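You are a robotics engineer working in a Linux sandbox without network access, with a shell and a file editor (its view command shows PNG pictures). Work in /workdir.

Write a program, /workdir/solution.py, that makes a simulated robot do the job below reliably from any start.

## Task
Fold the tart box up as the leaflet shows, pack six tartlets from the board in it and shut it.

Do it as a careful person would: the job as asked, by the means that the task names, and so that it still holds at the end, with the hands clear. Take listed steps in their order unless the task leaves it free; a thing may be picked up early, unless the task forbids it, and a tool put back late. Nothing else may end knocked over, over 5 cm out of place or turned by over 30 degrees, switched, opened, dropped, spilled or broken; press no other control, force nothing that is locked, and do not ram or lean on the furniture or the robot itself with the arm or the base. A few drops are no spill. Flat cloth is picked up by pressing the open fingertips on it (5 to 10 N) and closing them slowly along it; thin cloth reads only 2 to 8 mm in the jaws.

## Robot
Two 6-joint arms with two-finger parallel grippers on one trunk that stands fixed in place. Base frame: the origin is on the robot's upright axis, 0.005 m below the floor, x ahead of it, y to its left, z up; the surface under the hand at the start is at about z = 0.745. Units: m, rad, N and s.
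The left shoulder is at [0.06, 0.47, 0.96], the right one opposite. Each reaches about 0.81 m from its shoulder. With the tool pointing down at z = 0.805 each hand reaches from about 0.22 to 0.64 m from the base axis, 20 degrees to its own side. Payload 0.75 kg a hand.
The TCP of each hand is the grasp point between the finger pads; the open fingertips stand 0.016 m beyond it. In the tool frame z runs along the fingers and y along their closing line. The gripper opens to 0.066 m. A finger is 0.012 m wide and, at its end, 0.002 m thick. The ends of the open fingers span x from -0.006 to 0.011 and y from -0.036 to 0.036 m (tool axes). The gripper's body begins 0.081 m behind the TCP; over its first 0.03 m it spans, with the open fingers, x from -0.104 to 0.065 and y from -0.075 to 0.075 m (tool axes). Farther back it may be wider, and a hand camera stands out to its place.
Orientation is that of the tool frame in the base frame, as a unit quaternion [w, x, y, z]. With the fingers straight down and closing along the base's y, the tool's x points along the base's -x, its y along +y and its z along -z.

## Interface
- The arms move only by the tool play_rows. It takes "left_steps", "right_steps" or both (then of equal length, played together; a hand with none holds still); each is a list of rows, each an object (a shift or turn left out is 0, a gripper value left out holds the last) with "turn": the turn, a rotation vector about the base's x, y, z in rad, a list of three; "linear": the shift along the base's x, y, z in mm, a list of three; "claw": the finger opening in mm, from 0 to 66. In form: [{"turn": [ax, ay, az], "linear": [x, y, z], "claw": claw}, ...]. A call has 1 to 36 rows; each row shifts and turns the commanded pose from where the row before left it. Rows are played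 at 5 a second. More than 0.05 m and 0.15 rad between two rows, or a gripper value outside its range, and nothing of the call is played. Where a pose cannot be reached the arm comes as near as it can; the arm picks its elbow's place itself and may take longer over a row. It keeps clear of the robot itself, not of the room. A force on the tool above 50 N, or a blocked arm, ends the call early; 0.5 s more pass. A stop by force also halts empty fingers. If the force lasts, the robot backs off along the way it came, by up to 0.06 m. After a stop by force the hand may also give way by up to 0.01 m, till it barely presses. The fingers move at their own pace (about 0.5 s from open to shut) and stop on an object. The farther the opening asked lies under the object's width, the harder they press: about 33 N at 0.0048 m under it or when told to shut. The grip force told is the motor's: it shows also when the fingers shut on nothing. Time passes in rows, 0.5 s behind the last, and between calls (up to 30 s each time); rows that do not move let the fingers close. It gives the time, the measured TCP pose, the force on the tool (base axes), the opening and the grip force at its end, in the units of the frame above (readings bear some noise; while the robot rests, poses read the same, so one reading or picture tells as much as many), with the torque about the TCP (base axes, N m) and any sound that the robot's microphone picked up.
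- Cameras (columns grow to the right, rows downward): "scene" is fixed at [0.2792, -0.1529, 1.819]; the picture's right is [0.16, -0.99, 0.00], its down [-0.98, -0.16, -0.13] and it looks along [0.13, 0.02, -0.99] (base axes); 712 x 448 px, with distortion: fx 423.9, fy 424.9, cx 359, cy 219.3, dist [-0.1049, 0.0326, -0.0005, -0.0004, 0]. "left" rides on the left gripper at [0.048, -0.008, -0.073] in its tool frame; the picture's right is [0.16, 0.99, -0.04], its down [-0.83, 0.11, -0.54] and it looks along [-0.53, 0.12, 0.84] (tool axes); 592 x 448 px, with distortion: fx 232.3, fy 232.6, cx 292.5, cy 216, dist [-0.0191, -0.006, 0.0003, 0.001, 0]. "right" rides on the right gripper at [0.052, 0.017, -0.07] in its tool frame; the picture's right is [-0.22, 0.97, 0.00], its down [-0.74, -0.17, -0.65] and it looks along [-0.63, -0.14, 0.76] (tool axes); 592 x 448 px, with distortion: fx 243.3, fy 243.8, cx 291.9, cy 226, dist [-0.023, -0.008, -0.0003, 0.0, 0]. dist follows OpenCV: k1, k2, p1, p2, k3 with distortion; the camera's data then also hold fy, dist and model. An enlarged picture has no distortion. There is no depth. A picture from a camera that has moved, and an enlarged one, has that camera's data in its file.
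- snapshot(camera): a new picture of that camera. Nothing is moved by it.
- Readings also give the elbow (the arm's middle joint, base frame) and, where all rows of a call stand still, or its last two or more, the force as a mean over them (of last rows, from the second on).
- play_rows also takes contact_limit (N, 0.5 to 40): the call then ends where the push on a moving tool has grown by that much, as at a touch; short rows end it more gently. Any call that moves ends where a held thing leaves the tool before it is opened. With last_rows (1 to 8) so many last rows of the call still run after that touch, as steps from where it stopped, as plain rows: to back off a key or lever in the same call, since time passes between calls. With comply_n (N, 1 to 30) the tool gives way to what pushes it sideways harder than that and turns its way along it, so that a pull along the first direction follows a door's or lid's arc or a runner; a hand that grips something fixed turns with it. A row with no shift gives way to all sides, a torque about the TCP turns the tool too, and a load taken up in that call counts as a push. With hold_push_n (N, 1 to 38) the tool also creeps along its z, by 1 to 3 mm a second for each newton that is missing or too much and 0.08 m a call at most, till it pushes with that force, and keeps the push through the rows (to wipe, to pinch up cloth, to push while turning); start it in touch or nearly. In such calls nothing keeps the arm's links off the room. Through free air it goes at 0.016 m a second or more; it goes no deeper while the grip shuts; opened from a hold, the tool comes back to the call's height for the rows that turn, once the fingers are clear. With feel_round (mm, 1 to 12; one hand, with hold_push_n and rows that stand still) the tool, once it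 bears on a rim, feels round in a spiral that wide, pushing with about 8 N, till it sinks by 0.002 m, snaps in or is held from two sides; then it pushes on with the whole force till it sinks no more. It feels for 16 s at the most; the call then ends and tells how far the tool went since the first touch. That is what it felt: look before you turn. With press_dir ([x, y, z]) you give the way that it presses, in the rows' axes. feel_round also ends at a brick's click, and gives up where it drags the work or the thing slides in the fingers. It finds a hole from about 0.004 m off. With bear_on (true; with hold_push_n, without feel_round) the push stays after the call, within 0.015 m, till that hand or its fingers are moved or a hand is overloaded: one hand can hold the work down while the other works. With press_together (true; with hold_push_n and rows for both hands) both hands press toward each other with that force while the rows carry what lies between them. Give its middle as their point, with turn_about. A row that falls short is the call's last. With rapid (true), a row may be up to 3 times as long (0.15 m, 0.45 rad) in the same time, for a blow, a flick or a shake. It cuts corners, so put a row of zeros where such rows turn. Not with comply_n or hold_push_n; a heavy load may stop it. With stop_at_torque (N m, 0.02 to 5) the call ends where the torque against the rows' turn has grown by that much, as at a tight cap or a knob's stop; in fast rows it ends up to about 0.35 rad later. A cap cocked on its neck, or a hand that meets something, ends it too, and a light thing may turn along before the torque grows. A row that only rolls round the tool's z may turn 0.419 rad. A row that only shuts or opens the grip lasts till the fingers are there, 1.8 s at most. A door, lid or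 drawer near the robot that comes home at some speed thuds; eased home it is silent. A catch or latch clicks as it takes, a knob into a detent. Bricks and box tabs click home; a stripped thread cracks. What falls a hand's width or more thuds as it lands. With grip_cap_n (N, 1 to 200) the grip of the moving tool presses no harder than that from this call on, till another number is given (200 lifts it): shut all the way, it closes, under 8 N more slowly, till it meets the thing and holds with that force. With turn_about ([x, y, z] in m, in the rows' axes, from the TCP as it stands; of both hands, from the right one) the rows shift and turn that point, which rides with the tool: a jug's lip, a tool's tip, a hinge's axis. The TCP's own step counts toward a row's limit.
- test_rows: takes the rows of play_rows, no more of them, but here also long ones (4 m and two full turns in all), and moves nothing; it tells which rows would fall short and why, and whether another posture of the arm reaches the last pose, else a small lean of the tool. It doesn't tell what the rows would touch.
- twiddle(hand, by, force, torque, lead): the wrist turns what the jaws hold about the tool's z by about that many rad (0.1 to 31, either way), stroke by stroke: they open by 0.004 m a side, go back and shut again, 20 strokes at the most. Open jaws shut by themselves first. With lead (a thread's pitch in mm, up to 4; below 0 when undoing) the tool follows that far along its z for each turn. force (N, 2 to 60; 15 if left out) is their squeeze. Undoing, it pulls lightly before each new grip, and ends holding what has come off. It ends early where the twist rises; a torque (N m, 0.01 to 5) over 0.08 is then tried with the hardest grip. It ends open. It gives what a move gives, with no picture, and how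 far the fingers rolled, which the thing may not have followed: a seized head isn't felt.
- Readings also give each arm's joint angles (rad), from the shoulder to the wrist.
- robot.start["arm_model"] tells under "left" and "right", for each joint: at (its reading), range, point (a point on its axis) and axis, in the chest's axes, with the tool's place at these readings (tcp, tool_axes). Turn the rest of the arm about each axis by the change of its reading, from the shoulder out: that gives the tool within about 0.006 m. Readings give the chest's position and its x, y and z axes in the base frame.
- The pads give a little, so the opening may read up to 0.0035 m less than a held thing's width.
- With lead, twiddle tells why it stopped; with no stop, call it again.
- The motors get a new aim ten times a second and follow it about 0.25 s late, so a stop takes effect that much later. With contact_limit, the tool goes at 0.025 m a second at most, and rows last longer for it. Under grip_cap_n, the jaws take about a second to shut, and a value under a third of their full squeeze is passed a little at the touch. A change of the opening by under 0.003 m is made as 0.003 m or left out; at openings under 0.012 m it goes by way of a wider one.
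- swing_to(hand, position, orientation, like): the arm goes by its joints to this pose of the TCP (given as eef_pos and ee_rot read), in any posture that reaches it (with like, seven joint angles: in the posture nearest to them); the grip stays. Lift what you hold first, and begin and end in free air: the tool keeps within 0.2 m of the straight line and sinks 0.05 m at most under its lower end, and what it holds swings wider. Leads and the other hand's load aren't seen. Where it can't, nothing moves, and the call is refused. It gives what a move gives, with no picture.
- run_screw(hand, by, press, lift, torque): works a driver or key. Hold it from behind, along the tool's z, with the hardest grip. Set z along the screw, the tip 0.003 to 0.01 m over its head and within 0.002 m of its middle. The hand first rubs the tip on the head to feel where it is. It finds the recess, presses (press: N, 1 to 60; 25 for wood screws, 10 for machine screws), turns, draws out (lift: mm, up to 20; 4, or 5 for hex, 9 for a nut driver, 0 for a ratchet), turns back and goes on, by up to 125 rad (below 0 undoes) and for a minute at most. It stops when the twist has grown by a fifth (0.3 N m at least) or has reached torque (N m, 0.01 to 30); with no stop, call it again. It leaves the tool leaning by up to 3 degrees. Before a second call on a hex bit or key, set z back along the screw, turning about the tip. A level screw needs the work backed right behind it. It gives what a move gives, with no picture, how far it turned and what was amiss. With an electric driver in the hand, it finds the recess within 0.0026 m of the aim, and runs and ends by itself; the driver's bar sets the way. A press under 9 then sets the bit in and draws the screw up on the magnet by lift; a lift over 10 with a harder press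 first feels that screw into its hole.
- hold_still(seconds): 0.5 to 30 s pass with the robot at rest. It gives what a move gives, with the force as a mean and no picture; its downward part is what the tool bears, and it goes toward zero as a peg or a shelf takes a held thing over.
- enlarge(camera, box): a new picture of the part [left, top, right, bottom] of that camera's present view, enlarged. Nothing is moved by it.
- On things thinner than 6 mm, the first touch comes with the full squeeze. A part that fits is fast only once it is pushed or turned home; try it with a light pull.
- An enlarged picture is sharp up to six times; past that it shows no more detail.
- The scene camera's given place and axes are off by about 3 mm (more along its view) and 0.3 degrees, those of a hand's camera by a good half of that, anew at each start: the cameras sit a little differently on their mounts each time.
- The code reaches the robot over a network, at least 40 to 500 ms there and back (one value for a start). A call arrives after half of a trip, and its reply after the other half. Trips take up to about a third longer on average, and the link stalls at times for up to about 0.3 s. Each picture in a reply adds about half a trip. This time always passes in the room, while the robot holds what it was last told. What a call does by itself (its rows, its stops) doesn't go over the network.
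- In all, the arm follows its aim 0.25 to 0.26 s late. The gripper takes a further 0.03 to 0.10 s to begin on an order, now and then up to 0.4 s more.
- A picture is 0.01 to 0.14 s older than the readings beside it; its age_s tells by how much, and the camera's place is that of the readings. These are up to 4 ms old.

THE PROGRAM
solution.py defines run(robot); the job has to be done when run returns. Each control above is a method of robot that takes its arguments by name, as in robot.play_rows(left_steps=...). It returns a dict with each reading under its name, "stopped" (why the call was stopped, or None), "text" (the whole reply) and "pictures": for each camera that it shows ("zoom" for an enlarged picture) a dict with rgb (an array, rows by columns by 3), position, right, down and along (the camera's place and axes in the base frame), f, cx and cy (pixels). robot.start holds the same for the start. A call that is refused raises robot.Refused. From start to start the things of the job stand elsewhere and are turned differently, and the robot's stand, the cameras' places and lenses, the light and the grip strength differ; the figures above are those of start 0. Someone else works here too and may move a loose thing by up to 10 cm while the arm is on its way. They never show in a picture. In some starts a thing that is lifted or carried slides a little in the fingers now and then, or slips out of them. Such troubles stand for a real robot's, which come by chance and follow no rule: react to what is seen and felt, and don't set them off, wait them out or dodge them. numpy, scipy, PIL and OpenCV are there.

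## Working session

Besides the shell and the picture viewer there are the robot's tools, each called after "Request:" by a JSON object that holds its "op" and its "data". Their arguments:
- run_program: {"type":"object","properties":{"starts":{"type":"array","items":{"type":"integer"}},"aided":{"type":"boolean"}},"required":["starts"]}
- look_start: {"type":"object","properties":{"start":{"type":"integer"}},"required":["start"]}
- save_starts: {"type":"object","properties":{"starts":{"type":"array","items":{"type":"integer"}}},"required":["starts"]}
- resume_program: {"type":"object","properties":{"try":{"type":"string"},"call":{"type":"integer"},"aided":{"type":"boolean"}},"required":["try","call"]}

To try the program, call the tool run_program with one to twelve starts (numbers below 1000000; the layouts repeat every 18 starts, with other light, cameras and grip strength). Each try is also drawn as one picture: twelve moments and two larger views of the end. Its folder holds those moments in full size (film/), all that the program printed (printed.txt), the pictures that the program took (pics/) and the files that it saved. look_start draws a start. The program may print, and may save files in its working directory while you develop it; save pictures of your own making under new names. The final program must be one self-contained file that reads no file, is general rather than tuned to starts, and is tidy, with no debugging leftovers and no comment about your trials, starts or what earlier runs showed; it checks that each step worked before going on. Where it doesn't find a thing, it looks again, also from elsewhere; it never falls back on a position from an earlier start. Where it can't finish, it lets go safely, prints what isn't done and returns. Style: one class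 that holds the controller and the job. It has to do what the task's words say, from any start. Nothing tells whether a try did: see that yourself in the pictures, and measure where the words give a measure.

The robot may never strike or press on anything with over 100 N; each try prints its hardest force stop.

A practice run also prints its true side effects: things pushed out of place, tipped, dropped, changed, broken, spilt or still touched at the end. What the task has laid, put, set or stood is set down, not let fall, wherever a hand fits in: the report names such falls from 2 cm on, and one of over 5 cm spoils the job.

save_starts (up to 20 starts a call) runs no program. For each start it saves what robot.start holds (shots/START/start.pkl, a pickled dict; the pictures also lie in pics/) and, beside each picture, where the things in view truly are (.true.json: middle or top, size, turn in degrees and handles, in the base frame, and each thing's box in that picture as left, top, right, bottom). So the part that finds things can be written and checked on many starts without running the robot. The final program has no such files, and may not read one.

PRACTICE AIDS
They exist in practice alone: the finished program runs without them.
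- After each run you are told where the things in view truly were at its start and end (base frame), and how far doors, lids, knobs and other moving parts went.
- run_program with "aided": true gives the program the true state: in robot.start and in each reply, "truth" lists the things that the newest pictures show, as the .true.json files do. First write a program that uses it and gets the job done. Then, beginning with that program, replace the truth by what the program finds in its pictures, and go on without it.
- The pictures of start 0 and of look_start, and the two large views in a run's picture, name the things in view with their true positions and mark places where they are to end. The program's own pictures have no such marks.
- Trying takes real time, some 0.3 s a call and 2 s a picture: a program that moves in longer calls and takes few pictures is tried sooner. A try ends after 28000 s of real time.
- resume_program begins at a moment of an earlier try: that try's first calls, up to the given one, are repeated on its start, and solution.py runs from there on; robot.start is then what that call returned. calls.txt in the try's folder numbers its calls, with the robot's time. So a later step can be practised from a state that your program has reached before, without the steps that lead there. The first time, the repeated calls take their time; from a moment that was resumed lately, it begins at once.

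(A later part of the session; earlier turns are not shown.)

```bash
cd /workdir && cat src/f_flap* src/g_front*
```

```text
    # ---- Folding a flap with one hand: one finger holds the card down inside the crease, the other works the flap

    def rolled(self, flap, roll):
        """The way the fingers point and close when the hand is rolled over a crease."""
        out = flap["out"]
        along = (out * sin(roll) - Z * cos(roll)) * cos(flap["skew"]) + np.cross(out, Z) * sin(flap["skew"])
        return along, flap["sense"] * (out * cos(roll) + Z * sin(roll))

    def straddle(self, flap, inside, height, roll, gap, claw=None, press=0.0, pull=0.0, **more):
        """The holding fingertip `inside` the crease, with the hand rolled so that the other finger rises."""
        return self.at(flap["crease"] - flap["out"] * inside + Z * height, *self.rolled(flap, roll), gap if claw is None else claw,
                       finger=-flap["sense"], gap=gap, push=-press * Z - pull * flap["out"], **more)

    def flaps(self, name):
        """The places along a flap's crease, and the turns of the hand, at which it can be worked."""
        _, out, crease, corners = PANELS[name]
        corners, lengthwise = np.c_[corners, np.zeros(len(corners))], abs(np.cross(out, Z))
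        edge = corners[corners @ out > (corners @ out).max() - 1] @ lengthwise
        return [dict(name=name, out=out, length=(corners @ out).max() - crease, sense=sense, skew=skew, aside=abs(aside),
                     crease=out * crease + lengthwise * (edge.mean() + aside * np.ptp(edge)))
                for aside in (0, 0.27, -0.27) for sense in (1, -1) for skew in (0, 12, -12, 24, -24)]

    def flap(self, name):
        """The handiest way for the left hand to straddle a flap's crease."""
        def effort(flap):
            way = [self.straddle(flap, 63.5 - flap["length"] + roll / 4, CARD, roll, 66 - roll, press=30, pull=4) for roll in range(0, 43, 7)]
            return min(self.effort("left", way), self.effort("left", way[:-1]) + 100) + 30 * flap["aside"]

        return min((dict(flap, effort=effort(flap)) for flap in self.flaps(name)), key=lambda flap: flap["effort"])

    def hover(self, flap):
        below = self.straddle(flap, 16, 0, 0, 66)
        ahead = unit((below["tcp"] - SHOULDER["left"]) * (1, 1, 0))
        for lean in (0, 10, 20, 30):
            along = ahead * sin(lean) - Z * cos(lean)
            point = waypoint(below["tcp"] - along * 150, tool_axes(along, below["axes"][:, 1]), 66, speed=0)
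            if self.can_reach("left", point):
                break
        self.travel("left", point)

    def hold_down(self, flap, inside, roll, press):
        self.approach("left", [self.straddle(flap, inside, height, roll, 66) for height in (75, 10)])
        self.move([self.straddle(flap, inside, CARD, roll, 66, press=press * k / 3, pull=k, speed=5) for k in range(4)])
        self.errors["left"][8] -= 0.6 * np.clip(self.tip_height("left", -flap["sense"]) - CARD, -4, 4)

    def easing(self, flap, inside, roll, press):
        """The way to let a flap spring back slowly."""
        return [self.straddle(flap, inside, CARD, roll, gap, press=press) for gap in np.r_[np.arange(self.gap("left") + 4, 64, 6), 66]]

    def lift_off(self, flap, inside, roll):
        self.move([self.straddle(flap, inside, CARD, roll, 66, press=12), self.straddle(flap, inside, 8, roll, 66),
                   self.straddle(flap, inside, 12, 0, 66), self.straddle(flap, min(inside, 25), 60, 0, 66)])

    def pry(self, flap, enough, squeeze=17, pull=7, dip=2.3, press=30):
        """Pinch the flap's edge and roll the hand, so that friction lifts it; then again, with a deeper hold each time."""
        length, name = flap["length"], flap["name"]
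        inside = 63.5 - length * cos(self.angles[name]) - 2 * sin(self.angles[name])

        def roll_and_gap(angle, depth):
            edge = vec(inside + length * cos(angle), length * sin(angle) - 2.7)
            gap = np.sqrt(max(edge @ edge - depth ** 2, 1))
            return bearing(edge) - bearing((gap, depth)), gap - 1

        self.hold_down(flap, inside, -dip, press)
        for _ in range(4):
            depth = max(length * sin(self.angles[name]) - 0.7, 0)
            steps = [(*roll_and_gap(angle, depth), angle) for angle in np.arange(self.angles[name], 115, 4)]
            gap = steps[0][1]
            self.move([self.straddle(flap, inside, CARD, -dip, gap, gap - 12, press, pull - 1)] * 6, grip_cap_n=squeeze if depth < 6 else 12)
            steps = [(roll, gap, angle) for roll, gap, angle in steps[1:]
                     if roll < 33 + min(depth, 8) and (roll < 15 or self.can_reach("left", self.straddle(flap, inside, CARD, roll, gap), 0.02))]
            self.move([self.straddle(flap, inside, CARD, roll, gap, max(gap - 12, 0), press + 4, pull + 1) for roll, gap, _ in steps])
            roll, gap, angle = steps[-1]
            held = self.reading["left_grip_force"] > 4
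            self.move(self.easing(flap, inside, roll, press) + [self.straddle(flap, inside, CARD, 0, 66, press=press)] * held)
            if not held:
                break
            self.angles[name], roll = rest_angle(angle - 4), 0
            if self.angles[name] > enough + 3:
                break
        self.lift_off(flap, inside, roll)

    def bend(self, flap, end, press=28):
        """Close the fingers on a flap that is off the table, roll the hand on over it, and let it come back slowly."""
        length, angle = flap["length"], self.angles[flap["name"]]
        inside = min(60 - length * cos(angle), 45)
        steps = [(0, 66, angle)]
        for a in np.arange(angle, end, 0.5):
            face = np.linspace(0, length, 100)[:, None] * vec(cos(a), sin(a)) + vec(inside + 1.6 * sin(a), -2 - 1.6 * cos(a))
            if a < 138:
                roll = np.clip((a - 65) * 0.75, 0, 42)
                touched = np.argmax(face @ vec(cos(roll), sin(roll)) * (face @ vec(-sin(roll), cos(roll)) >= 0))
            else:
                roll = bearing(face[touched])
            gap = min(face[touched] @ vec(cos(roll), sin(roll)) - 1, steps[-1][1])
            if steps[-1][1] - gap >= 3 or abs(roll - steps[-1][0]) > 4 or a >= end - 0.5:
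                steps.append((roll, gap, a))
        steps = [step for step in steps if not step[0] or self.can_reach("left", self.straddle(flap, inside, CARD, *step[:2]), 0.02)]
        end = steps[-1][2]
        self.hold_down(flap, inside, 0, press)
        self.move([self.straddle(flap, inside, CARD, roll, gap, None, press, np.interp(a, (30, 120, 150), (2, 5, 0))) for roll, gap, a in steps],
                  grip_cap_n=200)
        rest = self.angles[flap["name"]] = rest_angle(end)
        back = [step for step in steps[::-1] if step[2] > rest - 15]
        self.move([self.straddle(flap, inside, CARD, roll, gap, None, press) for roll, gap, _ in back])
        self.move(self.easing(flap, inside, back[-1][0], press))
        self.lift_off(flap, inside, back[-1][0])

    def on_wall(self, flap, angle, up, box=None, **more):
        """The fingertips shut on a standing flap, `up` from its crease."""
        out, roll = flap["out"], np.clip(angle - 90, 0, 50)
        return self.at(flap["crease"] + Z * CARD / 2 + (out * cos(angle) + Z * sin(angle)) * up, *self.rolled(flap, roll), 0, box, **more)

    def crease(self, name, end=152, press=24):
        """Take a standing side by its top and press it over."""
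        angle, rest = self.angles[name], rest_angle(end - 16)
        angles = np.r_[np.arange(angle, end, 5), end, np.arange(end, rest, -4)]
        self.follow("left", self.best_ways(left=[
            pinching([self.on_wall(flap, a, 35, push=-Z * np.interp(a, (85, 100, 145), (0, 5, press))) for a in angles], 44)
            for flap in self.flaps(name) if not flap["aside"]]))
        self.angles[name] = rest
        self.park("left")
        self.look({name: 10})

    def carry(self, *steps):
        """Slide the box by one of its sides to where the next steps are best done."""
        def sliding(flap):
            angle = self.angles[flap["name"]]
            return pinching([self.on_wall(flap, a, 26, box) for a, box in ((angle, self.box), *((90, box) for box in boxes), (angle, goal))], 48)

        goal = self.work_place(*steps)
        handles = [name for name in SIDE_WALLS if self.angles[name] > 40]
        if goal is self.box or not handles:
            return
        print("goal", steps[0], goal, self.clearance(goal[None]))  # DEV
        boxes = self.slide_way(goal)
        self.follow("left", self.best_ways(left=[sliding(flap) for name in handles for flap in self.flaps(name)]))
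        self.box = goal
        self.park("left")
        self.look()

    def raise_flap(self, name, enough=42):
        for _ in range(4):
            flap = self.flap(name)
            self.hover(flap)
            self.look({name: 15}, ["left"])
            if self.angles[name] > enough:
                return
            self.pry(flap, enough)
        raise Trouble(f"the {name} won't come up")

    # ---- The sides and the front

    def fold_sides(self):
        for name in sorted(SIDE_WALLS, key=lambda name: self.flap(name)["effort"]):
            self.carry(name, *FRONT_STEPS)
            self.raise_flap(name)
            self.carry(name, *FRONT_STEPS)
            self.crease(name)

    def leaning(self, hand, lean, aside=0.0):
        """The way the fingers point, in the box's frame, when a hand leans back towards its shoulder."""
        origin, axes = self.box_frame()
        return unit((origin - SHOULDER[hand]) * (1, 1, 0)) @ axes @ about(Z, -aside) * sin(lean) - Z * cos(lean)

    def ear_ways(self, name, far=158):
        """Ways for the left hand to twist an ear in by its free end. Its side leans out, so that the ear clears the base."""
        wall, out, _, corners = PANELS[name]
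        up = PANELS[wall][1]

        def twisting(first, sense):
            angles = np.r_[np.linspace(first, far, 12), far, np.linspace(far, rest_angle(far), 8)]
            way = pinching([self.astride(name, {wall: 82, name: angle}, (up * 127.5 + out * (abs(corners[1][1]) - 17))[:2], -up, sense)
                            for angle in angles], 40 if first == self.angles[name] else 54)
            # Where the wrist can't turn all the way, the open hand pushes the ear through the first part.
            aside = self.box_frame()[1] @ (up * 0.62 - out * 0.14) * (first - self.angles[name])
            return [shifted(point, aside) for point in way[:2]] + [dict(way[1], speed=8)] + way[2:]

        return [twisting(first, sense) for first in (self.angles[name], max(self.angles[name], 52)) for sense in (1, -1)]

    def fold_front_ear(self, sign):
        """The right hand presses the blank down while the left folds the ear."""
        def pressing(x, lean, aside, closing):
            return [self.at(vec(x, -170, height), self.leaning("right", lean, aside), closing, 0, push=-Z * press, speed=5)
                    for height, press in ((70, 0), (12, 0), (CARD, 0), (CARD, 8), (CARD, 15))]

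        name = SIDES[sign] + " front ear"
        self.carry(name, "front")
        way, hold = self.best_ways(left=self.ear_ways(name), right=[
            pressing(-sign * x, lean, aside, about(Z, yaw)[0])
            for x in (0, 40, 75) for lean in (28, 36, 42, 48) for aside in (0, 15) for yaw in range(0, 360, 45)])
        self.follow("right", hold, within=4)
        self.follow("left", way)
        self.angles[name] = 82
        self.park(*HANDS)
        self.look({name: 10})

    def over_front_wall(self, steps, sense, lean):
        """One fingertip `inside` the front wall's crease at a height, the other one outside."""
        return [dict(self.at(vec(55, inside - 86.5, height), -Z * cos(lean) + X * sin(lean), Y * sense, claw, finger=sense,
                             gap=max(claw, inside), push=-Z * press, speed=5), hold=(sense, lean)) for inside, height, claw, press in steps]

    def tipped(self, grip, edge, degrees):
        """Where a hand that grips the box must go to tip it over one of its bottom edges."""
        origin, axes = self.box_frame()
        pivot, tilt = origin + axes @ edge, about(axes @ unit(np.cross(Z, edge)), degrees)
        return dict(grip, tcp=pivot + tilt @ (grip["tcp"] - pivot), axes=tilt @ grip["axes"], push=np.zeros(3), speed=5)

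    def roll_front_wall(self):
        """The left hand tips the box; the right gets a finger under the front wall, stands it up and rolls it over.

        Returns the way by which that finger eases off and presses again.
        """
        def sweep(leans, aside):
            steps = [(back - 135, 70, 0, 0), (back - 120, 9, 0, 0), (-88, 11, 0, 0)]
            steps += [(-84 * cos(a), 84 * sin(a), 2 * sin(a), 2 * cos(a)) for a in range(18, 91, 12)]
            steps += [(11, 81, 4, -2), (20, 74, 3, -4), (25, 64, 2, -6), (27, 55, 1, -8), (27, 50, 1, -8)]
            steps += [(24, 62, 0, 0), (28, 68, 0, 0), (23, 68, 0, 0), (27, 60, 2, -4), (29, 50, 3, -7)]
            return [self.at(vec(-68, s - 86.5, z), self.leaning("right", np.interp(s, (-88, 0), leans), aside), Y, 40, finger=-1,
                            push=vec(0, ahead, up), speed=8) for s, z, ahead, up in steps]

        def grip(flap):
            upright = self.on_wall(flap, 89, 28, speed=5)
            tipped = self.tipped(upright, X * 100, 9)
            return taking(self.on_wall(flap, self.angles["left side"], 28), 36) + [upright, tipped, shifted(tipped, self.box_frame()[1] @ Y * back)]

        # Where the finger has no room to come down before the blank, the box draws back for it.
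        back = next((by for by in (0, 16) if all(on_grid(self.heights, on_boxes(self.box[None], x, y + by)) <= top
                                                 for x in (-80, -56) for y, top in ((-215, 0), (-240, BOARD)))), 30)
        later = self.over_front_wall([(37, 50, 54, 0)], -1, -8)
        hold, way = self.best_ways(left=[grip(flap) for flap in self.flaps("left side") if flap["crease"][1] > 20 and not flap["skew"]],
                                   right=[sweep((first, last), aside) for first in (35, 40) for last in (35, 40, 45, 50, 55, 60)
                                          for aside in (-20, -10, 0, 12, 20)], keep_clear=later)
        upright, tipped = hold[-3:-1]
        self.follow("left", hold)
        self.follow("right", way[:3])
        self.move([tipped] + [dict(upright, push=-Z * press) for press in (0, 10, 20)])
        self.move(right=way[3:-5])
        self.move(leaving(upright))
        self.angles.update({"front wall": 90, "wall top": 90, "inner wall": 5, "left side": 90, "right side": 90,
                            "left front ear": 90, "right front ear": 90})
        return way[-5:]

    def seat_far_ear(self, easing):
        """With the far side held upright and the right finger easing off, the far ear slips in under the front wall's top."""
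        way = self.best_ways(left=[taking(self.on_wall(flap, 88, 28), 36) + [self.on_wall(flap, 92, 28, push=-Z * 20)]
                                   for flap in self.flaps("right side")])
        self.follow("left", way)
        self.move(right=easing)
        self.move(leaving(way[-1]))

    def take_over_front_wall(self, easing):
        """The left hand sets a finger on the inner wall, which gives when nothing props it; then the right hand lifts off."""
        take = [(37, 110, 54, 0), (37, 58, 54, 0), (37, 49, 54, 4), (37, 40, 54, 4), (22, 10, 24, 4)]
        for _ in range(6):
            self.seat_far_ear(easing)
            way = self.best_ways(left=[self.over_front_wall(take, sense, lean) for sense in (1, -1) for lean in (-8, 0, 8)])[:-1]
            self.follow("left", way, within=2)
            if self.pose("left")[0][2] < way[-1]["tcp"][2] + 5.5:
                self.move(right=[shifted(easing[-1], Z * 25, push=Z * 2), backed(shifted(easing[-1], Z * 25), 30, 40)])
                return way[0]["hold"]
            self.move(way[1::-1])
        raise Trouble("the inner wall won't turn down")

    def tuck_inner_wall(self, hold):
        """One finger of the left hand backs the front wall while the other turns the inner wall down to its slots."""
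        down = [(36, 34, 48, 4), (34, 28, 40, 3), (30, 25, 32, 2), (26, 23, 27, 2), (23, 18, 23.5, 2), (22, 12, 23.5, 3), (22, 10, 23.5, 4)]
        squeeze = [(20, 10, 0, 2), (14, 12, 0, 1)] + [(10, 14, 0, 0)] * 5
        self.look()
        self.move(self.over_front_wall(down, *hold))
        for _ in range(8):
            self.move(self.over_front_wall(squeeze, *hold))
            if self.gap("left") < 10.5:
                break
        self.angles["inner wall"] = 90

    def press_tabs_home(self, hold):
        """While the left hand pinches the two walls together, the right presses on their top till both tabs have clicked."""
        def pressing(lean, aside):
            return [self.at(vec(-68, -74, height), self.leaning("right", lean, aside), Y, 40, finger=-1, speed=5) for height in (80, 62, 50)]

        above, near, top = self.best_ways(right=[pressing(lean, aside) for lean in range(35, 61, 5) for aside in (-20, -10, 0, 12, 20)])
        down = self.box_frame()[1] @ vec(0, 0.15, -1)
        for _ in range(3):
            self.move(self.over_front_wall([(10, 13, 0, press) for press in (0, 8, 16, 16, 16)], *hold))
            self.settle("right", [dict(above, speed=0), near], 2)
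            for press in (8, 16, 24, 32):
                self.move(right=[dict(top, push=down * press * part) for part in (0.5, 1, 1, 1, 1)])
                if self.clicks >= 2:
                    break
            self.move(self.over_front_wall([(10, 13, 0, 0), (11, 13, 12, 0), (14, 13, 18, 0)] + [(22, 13, 36, 0)] * 3, *hold))
            if self.clicks >= 2:
                break
            self.move(right=[top, near])
        self.move(self.over_front_wall([(22, 70, 36, 0)], *hold))
        self.move(right=[top, above])
        self.park(*HANDS)
        self.look({"front wall": 10})
        if self.clicks < 2:
            raise Trouble("the front wall's tabs won't click home")

    def fold_front(self):
        for sign in SIDES:
            self.fold_front_ear(sign)
        self.carry("front")
        self.mark("ears")  # DEV
        self.clicks = 0
        easing = self.roll_front_wall()
        self.look()
        hold = self.take_over_front_wall(easing)
        self.tuck_inner_wall(hold)
        self.press_tabs_home(hold)
```

```bash
cd /workdir && sed -n 175,215p src/c_ctl.py && cat src/d_see* src/e_plan*
```

```text
        return 100 * bool(shortfall) + 20 * (shortfall + tight + lean) + 3 * swings[0].max()

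    def best_ways(self, keep_clear=(), **choices):
        """Of several ways for one hand or both: those of least effort that keep the hands apart."""
        ways = [choices.get(hand) or [[dict(tcp=self.wanted[hand][0], axes=self.wanted[hand][1], push=self.push[hand])]] for hand in HANDS]
        cost = np.add.outer(*([self.effort(hand, way) for way in own] for hand, own in zip(HANDS, ways)))
        room = np.array([[room_between(left, right) for right in map(hand_balls, ways[1])]
                         for left in (hand_balls([*way, *keep_clear]) for way in ways[0])])
        best = np.unravel_index((cost + np.interp(room, (-100, 0, 25, 70), (3000, 110, 22, 0))).argmin(), cost.shape)
        if cost[best] > 100 or room[best] < 10: print("plan", round(cost[best]), round(room[best]))  # DEV
        chosen = [own[k] for hand, own, k in zip(HANDS, ways, best) if hand in choices]
        return chosen if len(chosen) > 1 else chosen[0]

    def command(self, hand, q, push):
        """The pose to command so that the joints come to q, allowing for their sag, their friction and the push wanted."""
        lead = (self.lead[hand] * (1 + np.outer((1, -1), self.heading[hand]))).mean(0)
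        if push.any():
            tcp, _, spins, pivots = forward(hand, q)
            levers, force = np.cross(spins, tcp - pivots), np.linalg.norm(push)
            friction = np.linalg.solve(np.c_[levers, spins], lead * JOINT_STIFFNESS)[:3] @ push / force
            lead = lead + levers @ push * np.clip((HARDEST_PUSH - friction) / force, 0.5, 1) / JOINT_STIFFNESS
        return forward(hand, np.clip(q - gravity_sag(hand, q) + lead, JOINT_LOW + 0.01, JOINT_HIGH - 0.03))[:2]

    def play(self, commands, options):
        """Play as many of the commands (for each hand: place, axes, opening) as one call takes. Returns the rest, and why it stopped."""
        rows, done = {hand + "_steps": [] for hand in commands[0]}, []
        for number, command in enumerate(commands):
            steps = {hand: (tcp - self.commanded[hand][0], rotvec(axes @ self.commanded[hand][1].T)) for hand, (tcp, axes, _) in command.items()}
            count = int(max(max(np.linalg.norm(shift) / 49, np.linalg.norm(spin) / 0.148) for shift, spin in steps.values())) + 1
            if len(done) + count > 36:
                break
            for hand, (tcp, axes, claw) in command.items():
                row = {"linear": list(steps[hand][0] / count), "turn": list(steps[hand][1] / count)}
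                rows[hand + "_steps"] += [row if claw in (None, self.claw[hand]) else dict(row, claw=claw)] + [row] * (count - 1)
                self.commanded[hand], self.claw[hand] = (tcp, axes), claw
            done += [number] * count
        reply = self.call("play_rows", **rows, **options)
        if reply["stopped"] or "out of reach" in reply["text"]:
            for hand in commands[0]:
                self.wake(hand)
        if not reply["stopped"]:

    # ---- Seeing

    def picture(self, camera, reply=None):
        pictures = (reply or self.call("snapshot", camera=camera))["pictures"]
        picture = dict(pictures.get("zoom") or pictures[camera], camera=camera)
        picture["smooth"] = cv2.GaussianBlur(picture["rgb"].astype(np.float32), (0, 0), 0.7)
        eye, axes = np.array(picture["position"]) * 1000, np.c_[picture["right"], picture["down"], picture["along"]]
        if camera in HANDS:
            tcp, tool = self.read_pose(camera)
            picture["motors"], eye, axes = self.motors(camera), (eye - tcp) @ tool, tool.T @ axes
        picture["mount"] = eye, axes
        return picture

    def close_up(self, places, margin):
        """An enlarged scene picture of some places and their surroundings."""
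        whole = self.overview
        eye, axes = self.camera(whole)
        pixels = project(whole, (places - eye) @ axes)
        margin *= whole["f"] / (eye[2] - self.table)
        box = np.clip([pixels.min(0) - margin, pixels.max(0) + margin], 0, whole["rgb"].shape[1::-1])
        return self.picture("scene", self.call("enlarge", camera="scene", box=box.astype(int).ravel().tolist()))

    def camera(self, picture, errors=None):
        """The true place and axes of the camera that took a picture."""
        eye, axes = picture["mount"]
        if picture["camera"] not in HANDS:
            return eye, axes
        errors = self.errors[picture["camera"]] if errors is None else errors
        tcp, tool = self.pose(picture["camera"], picture["motors"], errors)
        return tcp + tool @ (eye + errors[9:12]), tool @ turn(np.radians(errors[12:])) @ axes

    def box_frame(self, box=None):
        x, y, yaw = self.box if box is None else box
        return vec(x, y, self.table), about(Z, yaw)

    def box_outline(self):
        origin, axes = self.box_frame()
        return origin + place_points(panel_frames(self.angles), RIM_PANEL, RIM_POINT) @ axes.T

    def seen_from_box(self, camera, box=None):
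        origin, axes = self.box_frame(box)
        return (camera[0] - origin) @ axes, axes.T @ camera[1]

    def top_view(self, picture, height=0.0, grid=GRID):
        """The picture laid onto a grid of places, at a height over the table."""
        eye, axes = self.camera(picture)
        points = (np.dstack([grid, np.full(grid.shape[:2], self.table + height)]) - eye) @ axes
        return sample(picture["smooth"], project(picture, points)) * (points[..., 2:] > 0.5 * np.linalg.norm(points, axis=2)[..., None])

    def table_and_card(self, picture):
        """Which cells of GRID show bare table, and which show something white."""
        view = self.top_view(picture)
        green, light = greenness(view), view[..., 1]
        middle = (abs(GRID - (470, 200)) < (200, 500)).all(2) & (light > 60)
        table_green = np.percentile(green[middle], 85)
        table_light = np.median(light[middle & (abs(green - table_green) < 0.04)])
        bright = middle & (light > table_light) & (green < table_green - 0.08) & (green > table_green - 0.4)
        card_green = np.median(green[bright]) if bright.any() else table_green - 0.25
        share = (green - card_green) / (table_green - card_green)
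        return (share > 0.55) & (light > 0.45 * table_light), (abs(share) < 0.45) & (light > 0.75 * table_light)

    def search_box(self, picture, yaws):
        """The place and yaw at which the box's plan best covers something white with table around it."""
        table, card = (mask.astype(np.float32) for mask in self.table_and_card(picture))
        frames, best = panel_frames(self.angles), (-np.inf, None)
        for yaw in yaws:
            shape = np.zeros((191, 191), np.float32)
            for name, (axes, shift) in frames.items():
                corners = (panel_edges(PANELS[name][3])[0] @ axes.T + shift) @ about(Z, yaw).T
                cv2.fillConvexPoly(shape, np.round(corners[:, 1::-1] / CELL + 95).astype(np.int32), 1)
            border = cv2.dilate(shape, np.ones((9, 9))) - shape
            score = sum(cv2.filter2D(image, -1, kernel, borderType=cv2.BORDER_CONSTANT)
                        for image, kernel in ((0.3 * card - 2 * table, shape), (table - 3 * card, border)))
            if score.max() > best[0]:
                best = score.max(), vec(*GRID[np.unravel_index(score.argmax(), score.shape)], yaw)
        return best[1]

    def find_blank(self):
        """Find the flat blank; its known size also gives the table's height."""
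        def model(x, picture):
            eye, axes = self.seen_from_box(self.camera(picture), x[:3])
            return eye - Z * x[3], axes, {}

        whole = self.overview = self.picture("scene")
        self.box = self.search_box(whole, np.arange(-180, 180, 3))
        for enlarged in (False, True):
            picture = self.close_up(self.box_outline(), 25) if enlarged else whole
            x, _, good, bad = fit_outline([picture], model, np.r_[self.box, 0], vec(15, 15, 4, 8), (8, 5, 3, 2))
            self.box, self.table = x[:3], self.table + x[3]
        print("blank", self.box, round(self.table, 1), good.sum(), bad.sum())  # DEV
        return whole

    def calibration_views(self, hand, count):
        """Poses from which the hand's camera sees the blank, picked to tell the most about the arm's errors."""
        origin, box_axes = self.box_frame()
        marks = origin + RIM_POINT[(abs(RIM_POINT[:, :2] - (0, 75)) > (120, 255)).any(1)][::5] @ box_axes.T
        picture, random, options = self.picture(hand, self.robot.start), np.random.default_rng(0), []
        for _ in range(6000):
            at = vec(random.uniform(*LANE), origin[1] + random.uniform(-330, 330), self.table + random.uniform(100, 170))
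            along = unit(origin + box_axes @ vec(random.uniform(-90, 90), random.uniform(-170, 300), 0) - at - Z * 90)
            point = waypoint(at, tool_axes(along, about(Z, random.uniform(0, 360))[0]), 66, speed=0)
            if along[2] > -cos(42) or at[0] - 200 * along[0] > LANE[1] + 50 or not self.can_reach(hand, point, 0.3):
                continue
            picture["motors"] = self.joints(hand, point["tcp"], point["axes"])
            cameras = [self.camera(picture, errors) for errors in np.r_[np.zeros((1, 15)), np.diag(ARM_ERRORS) / 100]]
            pixels = np.array([project(picture, (marks - eye) @ axes) for eye, axes in cameras])
            shown = (abs(pixels[0] - (296, 105)) < (270, 85)).all(1) & (unit(marks - cameras[0][0]) @ cameras[0][1][:, 2] > 0.6)
            if shown.sum() >= 14:
                slope = (pixels[1:] - pixels[0])[:, shown].reshape(15, -1) * 100 / np.sqrt(shown.sum())
                options.append((slope @ slope.T, picture["motors"], point))
            if len(options) == 150:
                break
        known, chosen = np.eye(15), []
        for _ in range(min(count, len(options))):
            chosen.append(options.pop(int(np.argmax([np.linalg.slogdet(known + option[0])[1] for option in options]))))
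            known += chosen[-1][0]
        q = self.motors(hand)
        while chosen:
            _, q, point = chosen.pop(int(np.argmin([abs(option[1] - q).max() for option in chosen])))
            yield point

    def calibrate(self, hand, count):
        """Learn the arm's errors from pictures of the flat blank."""
        def model(errors, picture):
            return *self.seen_from_box(self.camera(picture, errors)), {}

        pictures = []
        for point in list(self.calibration_views(hand, count)):
            self.travel(hand, point)
            pictures.append(self.picture(hand))
        errors, spread, good, bad = fit_outline(pictures, model, self.errors[hand], ARM_ERRORS, (40, 30, 20, 12, 6, 3, 3), np.zeros(15))
        self.errors[hand] = errors
        self.wanted[hand] = self.pose(hand)
        print(hand, errors.round(2), good.sum(), bad.sum())  # DEV

    def at(self, place, along, closing, claw, box=None, push=(0, 0, 0), **more):
        """A waypoint given in the box's frame."""
        origin, axes = self.box_frame(box)
        return waypoint(origin + axes @ place, axes @ tool_axes(along, closing), claw, push=axes @ push, **more)

    def look(self, loose=(), hands=()):
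        """Correct the box's place, and the angles of the loose creases (name: how far each may be off).

        If the box isn't where it was left, it is sought all over the table.
        """
        def model(x, picture):
            return *self.seen_from_box(self.camera(picture), x[:3]), {**self.angles, **dict(zip(loose, x[3:]))}

        def fit():
            pictures = [self.close_up(self.box_outline(), 40)] + [self.picture(hand) for hand in hands]
            start = np.r_[self.box, [self.angles[name] for name in loose]]
            return fit_outline(pictures, model, start, vec(8, 8, 2, *loose.values()), (30, 20, 12, 8, 4, 3))

        loose = dict(loose)
        fits = [fit()]
        if fits[0][2].sum() < 0.8 * fits[0][3].sum() + 10:
            print("search", fits[0][2].sum(), fits[0][3].sum())  # DEV
            self.box = self.search_box(self.picture("scene"), self.box[2] + np.arange(-45, 46, 3))
            fits.append(fit())
        x, spread, good, bad = max(fits, key=lambda found: 2 * found[2].sum() - found[3].sum() + 60 * (found is fits[0]))
        self.box = x[:3]
        self.angles.update(zip(loose, x[3:]))
        return spread, good, bad

    # ---- Where on the table the box is worked on

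    def map_table(self, picture):
        """Note the table's top, the board, and what else stands about."""
        def cleaned(mask):
            mask = cv2.morphologyEx(mask.astype(np.uint8), cv2.MORPH_OPEN, np.ones((3, 3)))
            return cv2.morphologyEx(mask, cv2.MORPH_CLOSE, np.ones((9, 9)))

        def filled(cells):
            return cv2.fillConvexPoly(np.zeros(GRID.shape[:2], np.uint8), cv2.convexHull(np.round(cells).astype(np.int32)), 1)

        def largest(mask):
            outlines = cv2.findContours(cleaned(mask), cv2.RETR_EXTERNAL, cv2.CHAIN_APPROX_SIMPLE)[0]
            if not outlines:
                raise Trouble("the table or the board is not to be seen")
            return filled(max(outlines, key=cv2.contourArea))

        view, (table, white) = self.top_view(picture), self.table_and_card(picture)
        own = filled((self.box_outline()[:, :2] - GRID[0, 0])[:, ::-1] / CELL)
        self.support = largest(table | own)
        self.board = largest(self.support & (view[..., 0] > 1.35 * view[..., 2] + 5) & ~table & ~white & (1 - own))
        tall = cleaned(white & self.support & (1 - cv2.dilate(own | self.board, np.ones((5, 5)))))
        tartlets = cv2.dilate(cleaned(yellowness(view) > 0.36) & self.support & (1 - own), np.ones((7, 7)))
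        self.heights = np.minimum(tall * 6 + 1.9 * depth_in(tall), 270) + self.board * BOARD + tartlets * TARTLET_HEIGHT
        self.room = depth_in(self.heights == 0) - depth_in(self.heights > 0)

    def clearance(self, boxes):
        """How far the box, as it is now, would be from other things at each of these places."""
        outline = place_points(panel_frames(self.angles), RIM_PANEL, RIM_POINT)[:, :2].astype(np.float32)
        corners = cv2.convexHull(outline)[:, 0]
        points = [a + (b - a) * part for a, b in zip(corners, np.roll(corners, 1, 0)) for part in np.arange(0, 1, 25 / np.linalg.norm(b - a))]
        points += [(0, y) for y in range(-80, 260, 40)]
        return np.min([on_grid(self.room, on_boxes(boxes, *point)) for point in points], 0)

    def work_place(self, step, *later):
        """The best place for the box for a step of the job, and if may be for later ones; where it lies, if that will do."""
        boxes = np.stack(np.meshgrid(np.arange(300, 460, 4), np.arange(-60, 400, 4), np.arange(-20, 21, 2.5)), -1).reshape(-1, 3)
        boxes = np.r_[[self.box], boxes]

        def beyond(hand, reach, x, y):
            return np.linalg.norm(on_boxes(boxes, x, y) - SHOULDER[hand][:2] - self.errors[hand][6:8], axis=1) - reach

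        def too_near(x, *ys):
            return 2 * (PLINTH_EDGE + self.errors["left"][6] + 25 - np.max([on_boxes(boxes, x, y)[:, 0] for y in ys], 0))

        def too_low(x, y, height):
            return (on_grid(self.heights, on_boxes(boxes, x, y)) - height) / 2

        shortfalls = {
            "left side": [too_near(-189, -45, 45), beyond("left", 550, 100, 0)],
            "right side": [too_near(-125, 0), beyond("left", 550, 110, 0), too_low(185, 0, 90)],
            "left front ear": [too_near(-184, -126), beyond("left", 560, -60, -126), 0.5 * beyond("right", 690, 50, -170)],
            "right front ear": [beyond("left", 552, 100, -126), too_low(195, -100, 90)],
            "front": [too_near(-170, 45), 12 - on_grid(self.room, on_boxes(boxes, -68, -215)), 0.5 * beyond("right", 700, -68, -66),
                      2 * beyond("right", 745, -68, -66), beyond("left", 560, 96, 0), too_low(170, 0, 100)],
            "back": [too_near(-184, 121), 0.5 * beyond("right", 670, -96, -46), beyond("left", 550, 100, 0), too_low(192, 100, 105)],
            "right lid wing": [too_near(-90, 290), beyond("left", 530, 130, 230)],
            "left lid wing": [too_near(-174, 205, 250), beyond("left", 530, 130, 230)],
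            "packing": [too_near(-172, -110), 0.1 * beyond("right", 570, 56, 32), beyond("left", 560, -96, 45), beyond("left", 620, 0, -16)],
        }
        general = [2 * (16 - self.clearance(boxes))] + [50 - 50 * on_grid(self.support, on_boxes(boxes, -85, y)) for y in (-80, 80, 260)]
        cost = (np.maximum(shortfalls[step] + general, 0) ** 2).sum(0) + 0.3 * (boxes[:, 2] ** 2 + np.linalg.norm(boxes - self.box, axis=1))
        if cost[0] < cost.min() + 100:
            return self.box
        cost += sum(0.1 * (np.maximum(shortfalls[name], 0) ** 2).sum(0) for name in later) + 1000 * (cost > cost.min() + 50)
        return boxes[cost.argmin()]

    def slide_way(self, goal):
        """The places through which the box gets to the goal with the most room to spare."""
        count = int(max(np.linalg.norm((goal - self.box)[:2]) / 12, abs(goal - self.box)[2] / 2.5)) + 2
        bows = [vec(x, y, 0) for x in range(-60, 61, 20) for y in range(-60, 61, 20)]
        ways = np.linspace(self.box, goal, count) + np.array([np.outer(sin(np.linspace(0, 180, count)), bow) for bow in bows])
        squeeze = np.maximum(20 - self.clearance(ways.reshape(-1, 3)), 0).reshape(len(bows), -1)
        return ways[((squeeze ** 2).mean(1) + 0.3 * np.linalg.norm(bows, axis=1)).argmin()]
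```

```bash
cd /workdir && cat src/b_vis* src/h_back* src/j_shut*
```

```text
def project(picture, points):
    """Pixels of points given in the camera's own axes."""
    depth = np.maximum(points[..., 2], 1)
    x, y = points[..., 0] / depth, points[..., 1] / depth
    k = picture.get("dist", np.zeros(5))
    r2 = np.minimum(x * x + y * y, 4)
    radial = 1 + r2 * (k[0] + r2 * (k[1] + r2 * k[4]))
    x, y = (x * radial + 2 * k[2] * x * y + k[3] * (r2 + 2 * x * x),
            y * radial + 2 * k[3] * x * y + k[2] * (r2 + 2 * y * y))
    return np.stack([picture["cx"] + picture["f"] * x, picture["cy"] + picture.get("fy", picture["f"]) * y], -1)


def sample(image, pixels):
    pixels = pixels.astype(np.float32)
    return cv2.remap(image, pixels[..., 0], pixels[..., 1], cv2.INTER_LINEAR)


def greenness(colours):
    return np.log((colours[..., 1] + 8) / (colours[..., 0] + 8))


def yellowness(colours):
    return (colours[..., :2].min(-1) - colours[..., 2]) / (colours[..., :2].max(-1) + 20)


def place_points(frames, panel, points):
    axes, shifts = (np.array(column) for column in zip(*frames.values()))
    return np.einsum("nij,nj->ni", axes[panel], points) + shifts[panel]


def meets_box(frames, eye, rays):
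    """Which of the rays from the eye (box frame) meet the box."""
    hit = np.zeros(len(rays), bool)
    for name, (axes, shift) in frames.items():
        start, _, out = panel_edges(PANELS[name][3])
        origin, ways = (eye - shift) @ axes, rays @ axes
        for level in (0, CARD / 2, CARD):
            at = origin + ways * ((level - origin[2]) / (ways[:, 2] + 1e-9))[:, None]
            hit |= (at @ out.T - (start * out).sum(1) < 0.2).all(1)
    return hit


def match_outline(picture, eye, axes, angles, reach):
    """Look, within `reach` pixels of the box's expected outline, for where card borders on table.

    eye and axes are the camera's, in the box frame. Returns the outline's points (panel, flat place), the pixels and
    normals found for them, and how many points that should have shown were missed.
    """
    frames = panel_frames(angles)
    turned = np.array([frame[0] for frame in frames.values()])[RIM_PANEL]
    middle = place_points(frames, RIM_PANEL, RIM_POINT)
    out = np.einsum("nij,nj->ni", turned, RIM_OUT)
    across = unit(np.cross(middle - eye, np.cross(out, turned[:, :, 2])))
    across *= np.sign((across * out).sum(1))[:, None]
    flat = RIM_POINT + Z * CARD / 2 * np.sign((across * turned[:, :, 2]).sum(1))[:, None]
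    rays = place_points(frames, RIM_PANEL, flat) - eye
    far = np.linalg.norm(rays, axis=1)[:, None]
    pixel = project(picture, rays @ axes)
    height, width = picture["rgb"].shape[:2]
    keep = (rays @ axes[:, 2] > 0.5 * far[:, 0]) & (pixel > 4).all(1) & (pixel < (width - 5, height - 5)).all(1)
    for step in (2, 5):
        keep[keep] = ~meets_box(frames, eye, (rays + across * far * step / picture["f"])[keep])
    if keep.sum() < 5:
        return None
    tangent = unit(project(picture, (rays + np.cross(out, turned[:, :, 2])) @ axes) - pixel)
    normal = np.c_[tangent[:, 1], -tangent[:, 0]]
    normal *= np.sign(((project(picture, (rays + across) @ axes) - pixel) * normal).sum(1))[:, None]
    pixel, normal = pixel[keep], normal[keep]

    steps = np.arange(-reach - 4, reach + 4.1, 0.5)
    colours = sample(picture["smooth"], pixel[:, None] + normal[:, None] * steps[:, None])
    band = cv2.blur(colours, (5, 1))
    inner, outer = band[:, 2:-14], band[:, 14:-2]
    level = np.percentile(colours[..., 1], 90)
    rise = greenness(outer) - greenness(inner)
    valid = (rise > 0.07) & (inner[..., 1] > 0.42 * level) & (inner[..., 0] > 0.8 * outer[..., 0]) & (outer[..., 1] > 0.25 * level)
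    if valid.any():
        valid &= greenness(inner) > np.median(greenness(inner)[valid]) - 0.13
    white = cv2.GaussianBlur(colours[..., 0] - 0.5 * colours[..., 1], (5, 1), 1)
    fall = (white[:, 6:-10] - white[:, 10:-6]) / (inner[..., 1] + 20)
    best = np.clip((fall * valid).argmax(1), 1, fall.shape[1] - 2)
    rows = np.arange(len(best))
    a, b, c = fall[rows, best - 1], fall[rows, best], fall[rows, best + 1]
    found = valid[rows, best] & (b >= np.maximum(a, c)) & (b > 0.02)
    offset = steps[best + 8] + 0.25 * (a - c) / np.minimum(a - 2 * b + c, -1e-9)
    missed = ~found & (colours[:, len(steps) // 2 - 8:len(steps) // 2 + 9, 1].min(1) > 0.42 * level)
    return dict(panel=RIM_PANEL[keep][found], flat=flat[keep][found], normal=normal[found],
                pixel=(pixel + normal * offset[:, None])[found], missed=RIM_PANEL[keep][missed])


def outline_errors(picture, eye, axes, angles, match):
    points = place_points(panel_frames(angles), match["panel"], match["flat"])
    return ((project(picture, (points - eye) @ axes) - match["pixel"]) * match["normal"]).sum(1)


def fit_outline(pictures, model, start, spread, reaches, prior=None):
    """Adjust parameters till the box's outline fits the pictures.

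    model(parameters, picture) gives the camera's place and axes in the box frame, and the crease angles. `spread` is
    how far each parameter may be from `prior`. Returns the parameters, their spread afterwards, and for each panel the
    number of outline points that fit and that don't.
    """
    x = np.array(start, float)
    prior = x.copy() if prior is None else prior
    normal_matrix = np.eye(len(x))
    for reach in reaches:
        matches = [(picture, match_outline(picture, *model(x, picture), reach)) for picture in pictures]
        matches = [(picture, match) for picture, match in matches if match]

        def errors(p):
            return np.concatenate([[]] + [outline_errors(picture, *model(p, picture), match) for picture, match in matches])

        error = errors(x)
        slope = np.array([(errors(x + step * 1e-3) - error) * 1e3 for step in np.diag(spread)]).T
        for scale in (reach, reach / 2, reach / 3, reach / 4):
            weight = 1 / (1 + (error / scale) ** 2) ** 2 / max(1, reach / 4) ** 2
            normal_matrix = slope.T @ (slope * weight[:, None]) + np.eye(len(x))
            change = -np.linalg.solve(normal_matrix, slope.T @ (weight * error) + (x - prior) / spread)
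            x, error = x + change * spread, error + slope @ change
    panel, missed = (np.concatenate([[]] + [match[key] for _, match in matches]).astype(int) for key in ("panel", "missed"))
    close = abs(errors(x)) < 1.5
    fit_outline.last = matches, errors(x)  # DEV
    good, bad = (np.bincount(p, minlength=len(PANELS)) for p in (panel[close], np.r_[panel[~close], missed]))
    return x, spread * np.sqrt(np.diag(np.linalg.inv(normal_matrix))), good, bad

    # ---- The back and the lid

    def astride(self, name, angles, place, along, sense):
        """The fingertips shut on a panel. The place and the way they point are given as on the flat blank."""
        axes, shift = panel_frames(angles)[name]
        return self.at(axes @ vec(*place, CARD / 2) + shift, axes @ along, axes[:, 2] * sense, 0)

    def hold_box(self):
        """The right hand takes the near side by its front end, with its bulk turned away from the lid."""
        grips = [self.astride("left side", {"left side": 89}, (-130.5, -46), X * cos(lean) + Y * sin(lean), sense)
                 for sense in (1, -1) for lean in (35, 40)]
        way = self.best_ways(right=[taking(grip, 30) + [dict(grip, push=-Z * 12)] for grip in grips if grip["axes"][2, 0] > 0])
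        self.follow("right", [dict(way[1], tcp=way[1]["tcp"] + Z * 45)] + way[1:])
        return way[-1]

    def release_box(self, grip):
        away = self.box_frame()[1] @ vec(-3, -16, 22)
        self.move(right=[backed(grip, 0, claw) for claw in (0, 30, 30)] + [dict(backed(grip, 0, 30), tcp=grip["tcp"] + away * k) for k in (1, (4, 4, 1))])

    def fold_back_ears(self):
        """One finger pushes each ear round and squeezes it against its side, which the other finger backs."""
        def squeezing(sign, sense, lean):
            steps = [(-18, 38, 32), (-18, 38, 32), (8, 36, 18), (22, 27, 16), (30, 12, 16), (33, -5, 16), (31, -18, 14), (25, -27, 10),
                     (17, -32, 6), (11, -34, 4), (7, -35, 3), (7, -35, 3)]
            steps += steps[:3:-1] + [(30, 12, 16)]
            return [self.at(vec(sign * (96.5 - inside), 83.3 + behind, 28 if 0 < k < len(steps) - 1 else 75), Y * -sin(lean) - Z * cos(lean),
                            X * sense, inside + outside - 2, finger=-sign * sense, speed=9) for k, (inside, behind, outside) in enumerate(steps)]

        grip = self.hold_box()
        self.look()
        for sign, side in SIDES.items():
            self.follow("left", self.best_ways(left=[squeezing(sign, sense, lean) for sense in (1, -1) for lean in (0, 12)]))
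            self.angles[side + " back ear"] = 90
        self.release_box(grip)
        self.park(*HANDS)
        self.look({side + " back ear": 10 for side in SIDES.values()})

    def fold_flap(self, name, end, enough):
        self.raise_flap(name, 28)
        for _ in range(3):
            self.bend(self.flap(name), end)
            self.park("left")
            self.look({name: 10})
            if self.angles[name] > enough:
                return

    def raise_back_wall(self):
        """The right hand tips the box; the left gets a finger under the lid and swings it up, which creases the back wall."""
        def sweep(sense, lean, aside):
            steps = [(262, 80), (246, 10), (196, 12)] + [(194 * cos(a), 194 * sin(a)) for a in (*range(12, 93, 10), 96, *range(90, 29, -10))]
            return [self.at(vec(0, 86.5 + s, z), about(Z, aside) @ vec(0, -sin(lean), -cos(lean)), Y * sense, 64, finger=sense, speed=12)
                    for s, z in steps + [(205, 70), (245, 90)]]

        self.carry("back")
        grip = self.hold_box()
        self.look()
        way = self.best_ways(left=[sweep(sense, lean, aside) for sense in (1, -1) for lean in (40, 45) for aside in (0, 15, 30)])
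        self.move(right=[self.tipped(grip, -Y * 88, 5)])
        self.follow("left", way[:3])
        self.move(right=[backed(grip, 0, 0), grip])
        self.move(way[3:])
        self.angles["back wall"] = 28
        self.release_box(grip)
        self.park(*HANDS)
        self.look({"back wall": 8})

    def fold_back(self):
        self.carry("back")
        self.fold_back_ears()
        self.mark("be")  # DEV
        for side in ("right", "left"):
            self.carry(side + " lid wing")
            self.fold_flap(side + " lid wing", 174, 87)
        self.fold_flap("lid flap", 108, 45)
        self.mark("flat")  # DEV
        self.raise_back_wall()
        self.carry("packing")

    # ---- Shutting

    def lengthwise(self, hold, place, lean, gap=0.0, finger=0, push=(0, 0), speed=10):
        """The front (-1) or rear (1) fingertip at a place (y, z) over the box's middle line, the hand leaning backwards."""
        sense, aside = hold
        along = (-Y * sin(lean) - Z * cos(lean)) * cos(aside) + X * sin(aside)
        return dict(self.at(vec(0, *place), along, (Y * cos(lean) - Z * sin(lean)) * sense, gap, finger=finger * sense, speed=speed,
                            push=vec(0, *push)), hold=hold, lean=lean)

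    def lower_lid(self):
        """The right hand holds the box while the left swings the back wall up and the lid over."""
        def swing(hold):
            under = (383, 60, 24), (343, 30, 24), (243, 50, 24), (223, 54, 36), (203, 58, 48), (183, 62, 60), (163, 60, 66), (135, 57, 66)
            over = (84, 75, 50), (76, 95, 30), (67, 110, 10), (58, 110, 0), (49, 110, 0), (38, 110, 0), (28, 110, 0)
            return ([self.lengthwise(hold, (y, z), 45, gap, 1) for y, z, gap in under]
                    + [self.lengthwise(hold, on_lid(above, span), 45, gap, -1, -2 * vec(sin(above), cos(above))) for above, span, gap in over])

        grip = self.hold_box()
        self.look()
        way = self.best_ways(left=[swing((sense, aside)) for sense in (1, -1) for aside in (0, 10, 20, -10)])
        self.follow("left", way[:-2], within=3)
        self.release_box(grip)
        self.move(way[-2:])
        self.angles.update({"back wall": 90, "lid": 62})
        self.look(LID_ANGLES)
        return way[0]["hold"]

    def tuck_lid_flap(self, behind):
        """The right hand takes the lid over by its front crease and folds the flap in, while the left backs the box."""
        def right(place, push=0.0):
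            return self.lengthwise(way[0]["hold"], place, way[0]["lean"], way[0]["claw"], -1, (push, -2), speed=4)

        def left(push=0.0):
            return self.lengthwise(behind, (94, 28), 10, push=(-push, 0), speed=4)

        flap = self.angles["lid flap"] + 4
        way = self.best_ways(right=[
            [self.lengthwise((sense, aside), on_lid_flap(above, flap), -lean, 30 / (sin(lean) + 0.3 * cos(lean)) - 2, -1) for above in (45, 36, 28, 21)]
            for sense in (1, -1) for aside in (0, 12, 24) for lean in (25, 32, 39, 45)])
        self.follow("right", way)
        self.move([self.lengthwise(behind, place, lean) for place, lean in (((10, 120), 45), ((112, 75), 25), ((106, 28), 10))] + [left()])
        pushes = np.linspace(0, 6, 8)
        self.move([left(push) for push in pushes], [right(on_lid_flap(20, angle), push) for angle, push in zip(np.linspace(flap, 103, 8), pushes)])
        self.move(right=[right(on_lid_flap(above, 103), 5) for above in (17, 14.5, 12.3)])
        self.move([left(push) for push in (4, 2, 0)], [right((y, 58), push) for y, push in ((-76, 4), (-77, 2), (-78, 0))])
        self.angles.update({"lid": 79, "lid flap": 98})
        self.look({**LID_ANGLES, "lid flap": 25})
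        self.move([self.lengthwise(behind, place, lean) for place, lean in (((106, 30), 10), ((108, 72), 20), (on_lid(22, 105), 35), (on_lid(9, 105), 35))])
        self.move(right=[right((-86, 64)), dict(right((-125, 105)), speed=15)])

    def press_lid(self, behind):
        for above, push in (6, 3), (3, 3), (0, 3), (0, 5), (0, 7), (0, 10), (0, 14):
            self.move([self.lengthwise(behind, on_lid(above, 110), 35, push=(-push / 3, -push), speed=4)] * 2)
            if self.tip_height("left") < on_lid(0, 110)[1] + 0.5:
                break
        self.move([self.lengthwise(behind, on_lid(above, 110), 35, speed=4) for above in (0, 8)])

    def shut_lid(self):
        for _ in range(3):
            behind = self.lower_lid()
            self.tuck_lid_flap(behind)
            self.press_lid(behind)
            self.park(*HANDS)
            self.call("hold_still", seconds=5)
            middle = self.box_frame()[0][None]
            if len(self.find_tartlets(self.close_up(middle, 160), CARD, middle, 100)) < 2:
                self.angles.update({"back wall": 90, "lid": 90, "lid flap": 90})
                self.look({"back wall": 3, "lid": 5, "lid flap": 30})
                return
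            self.angles.update({"back wall": 55, "lid": 48, "lid flap": 60})
            self.look(dict.fromkeys(LID_ANGLES, 12))
        raise Trouble("the lid won't stay shut")
```

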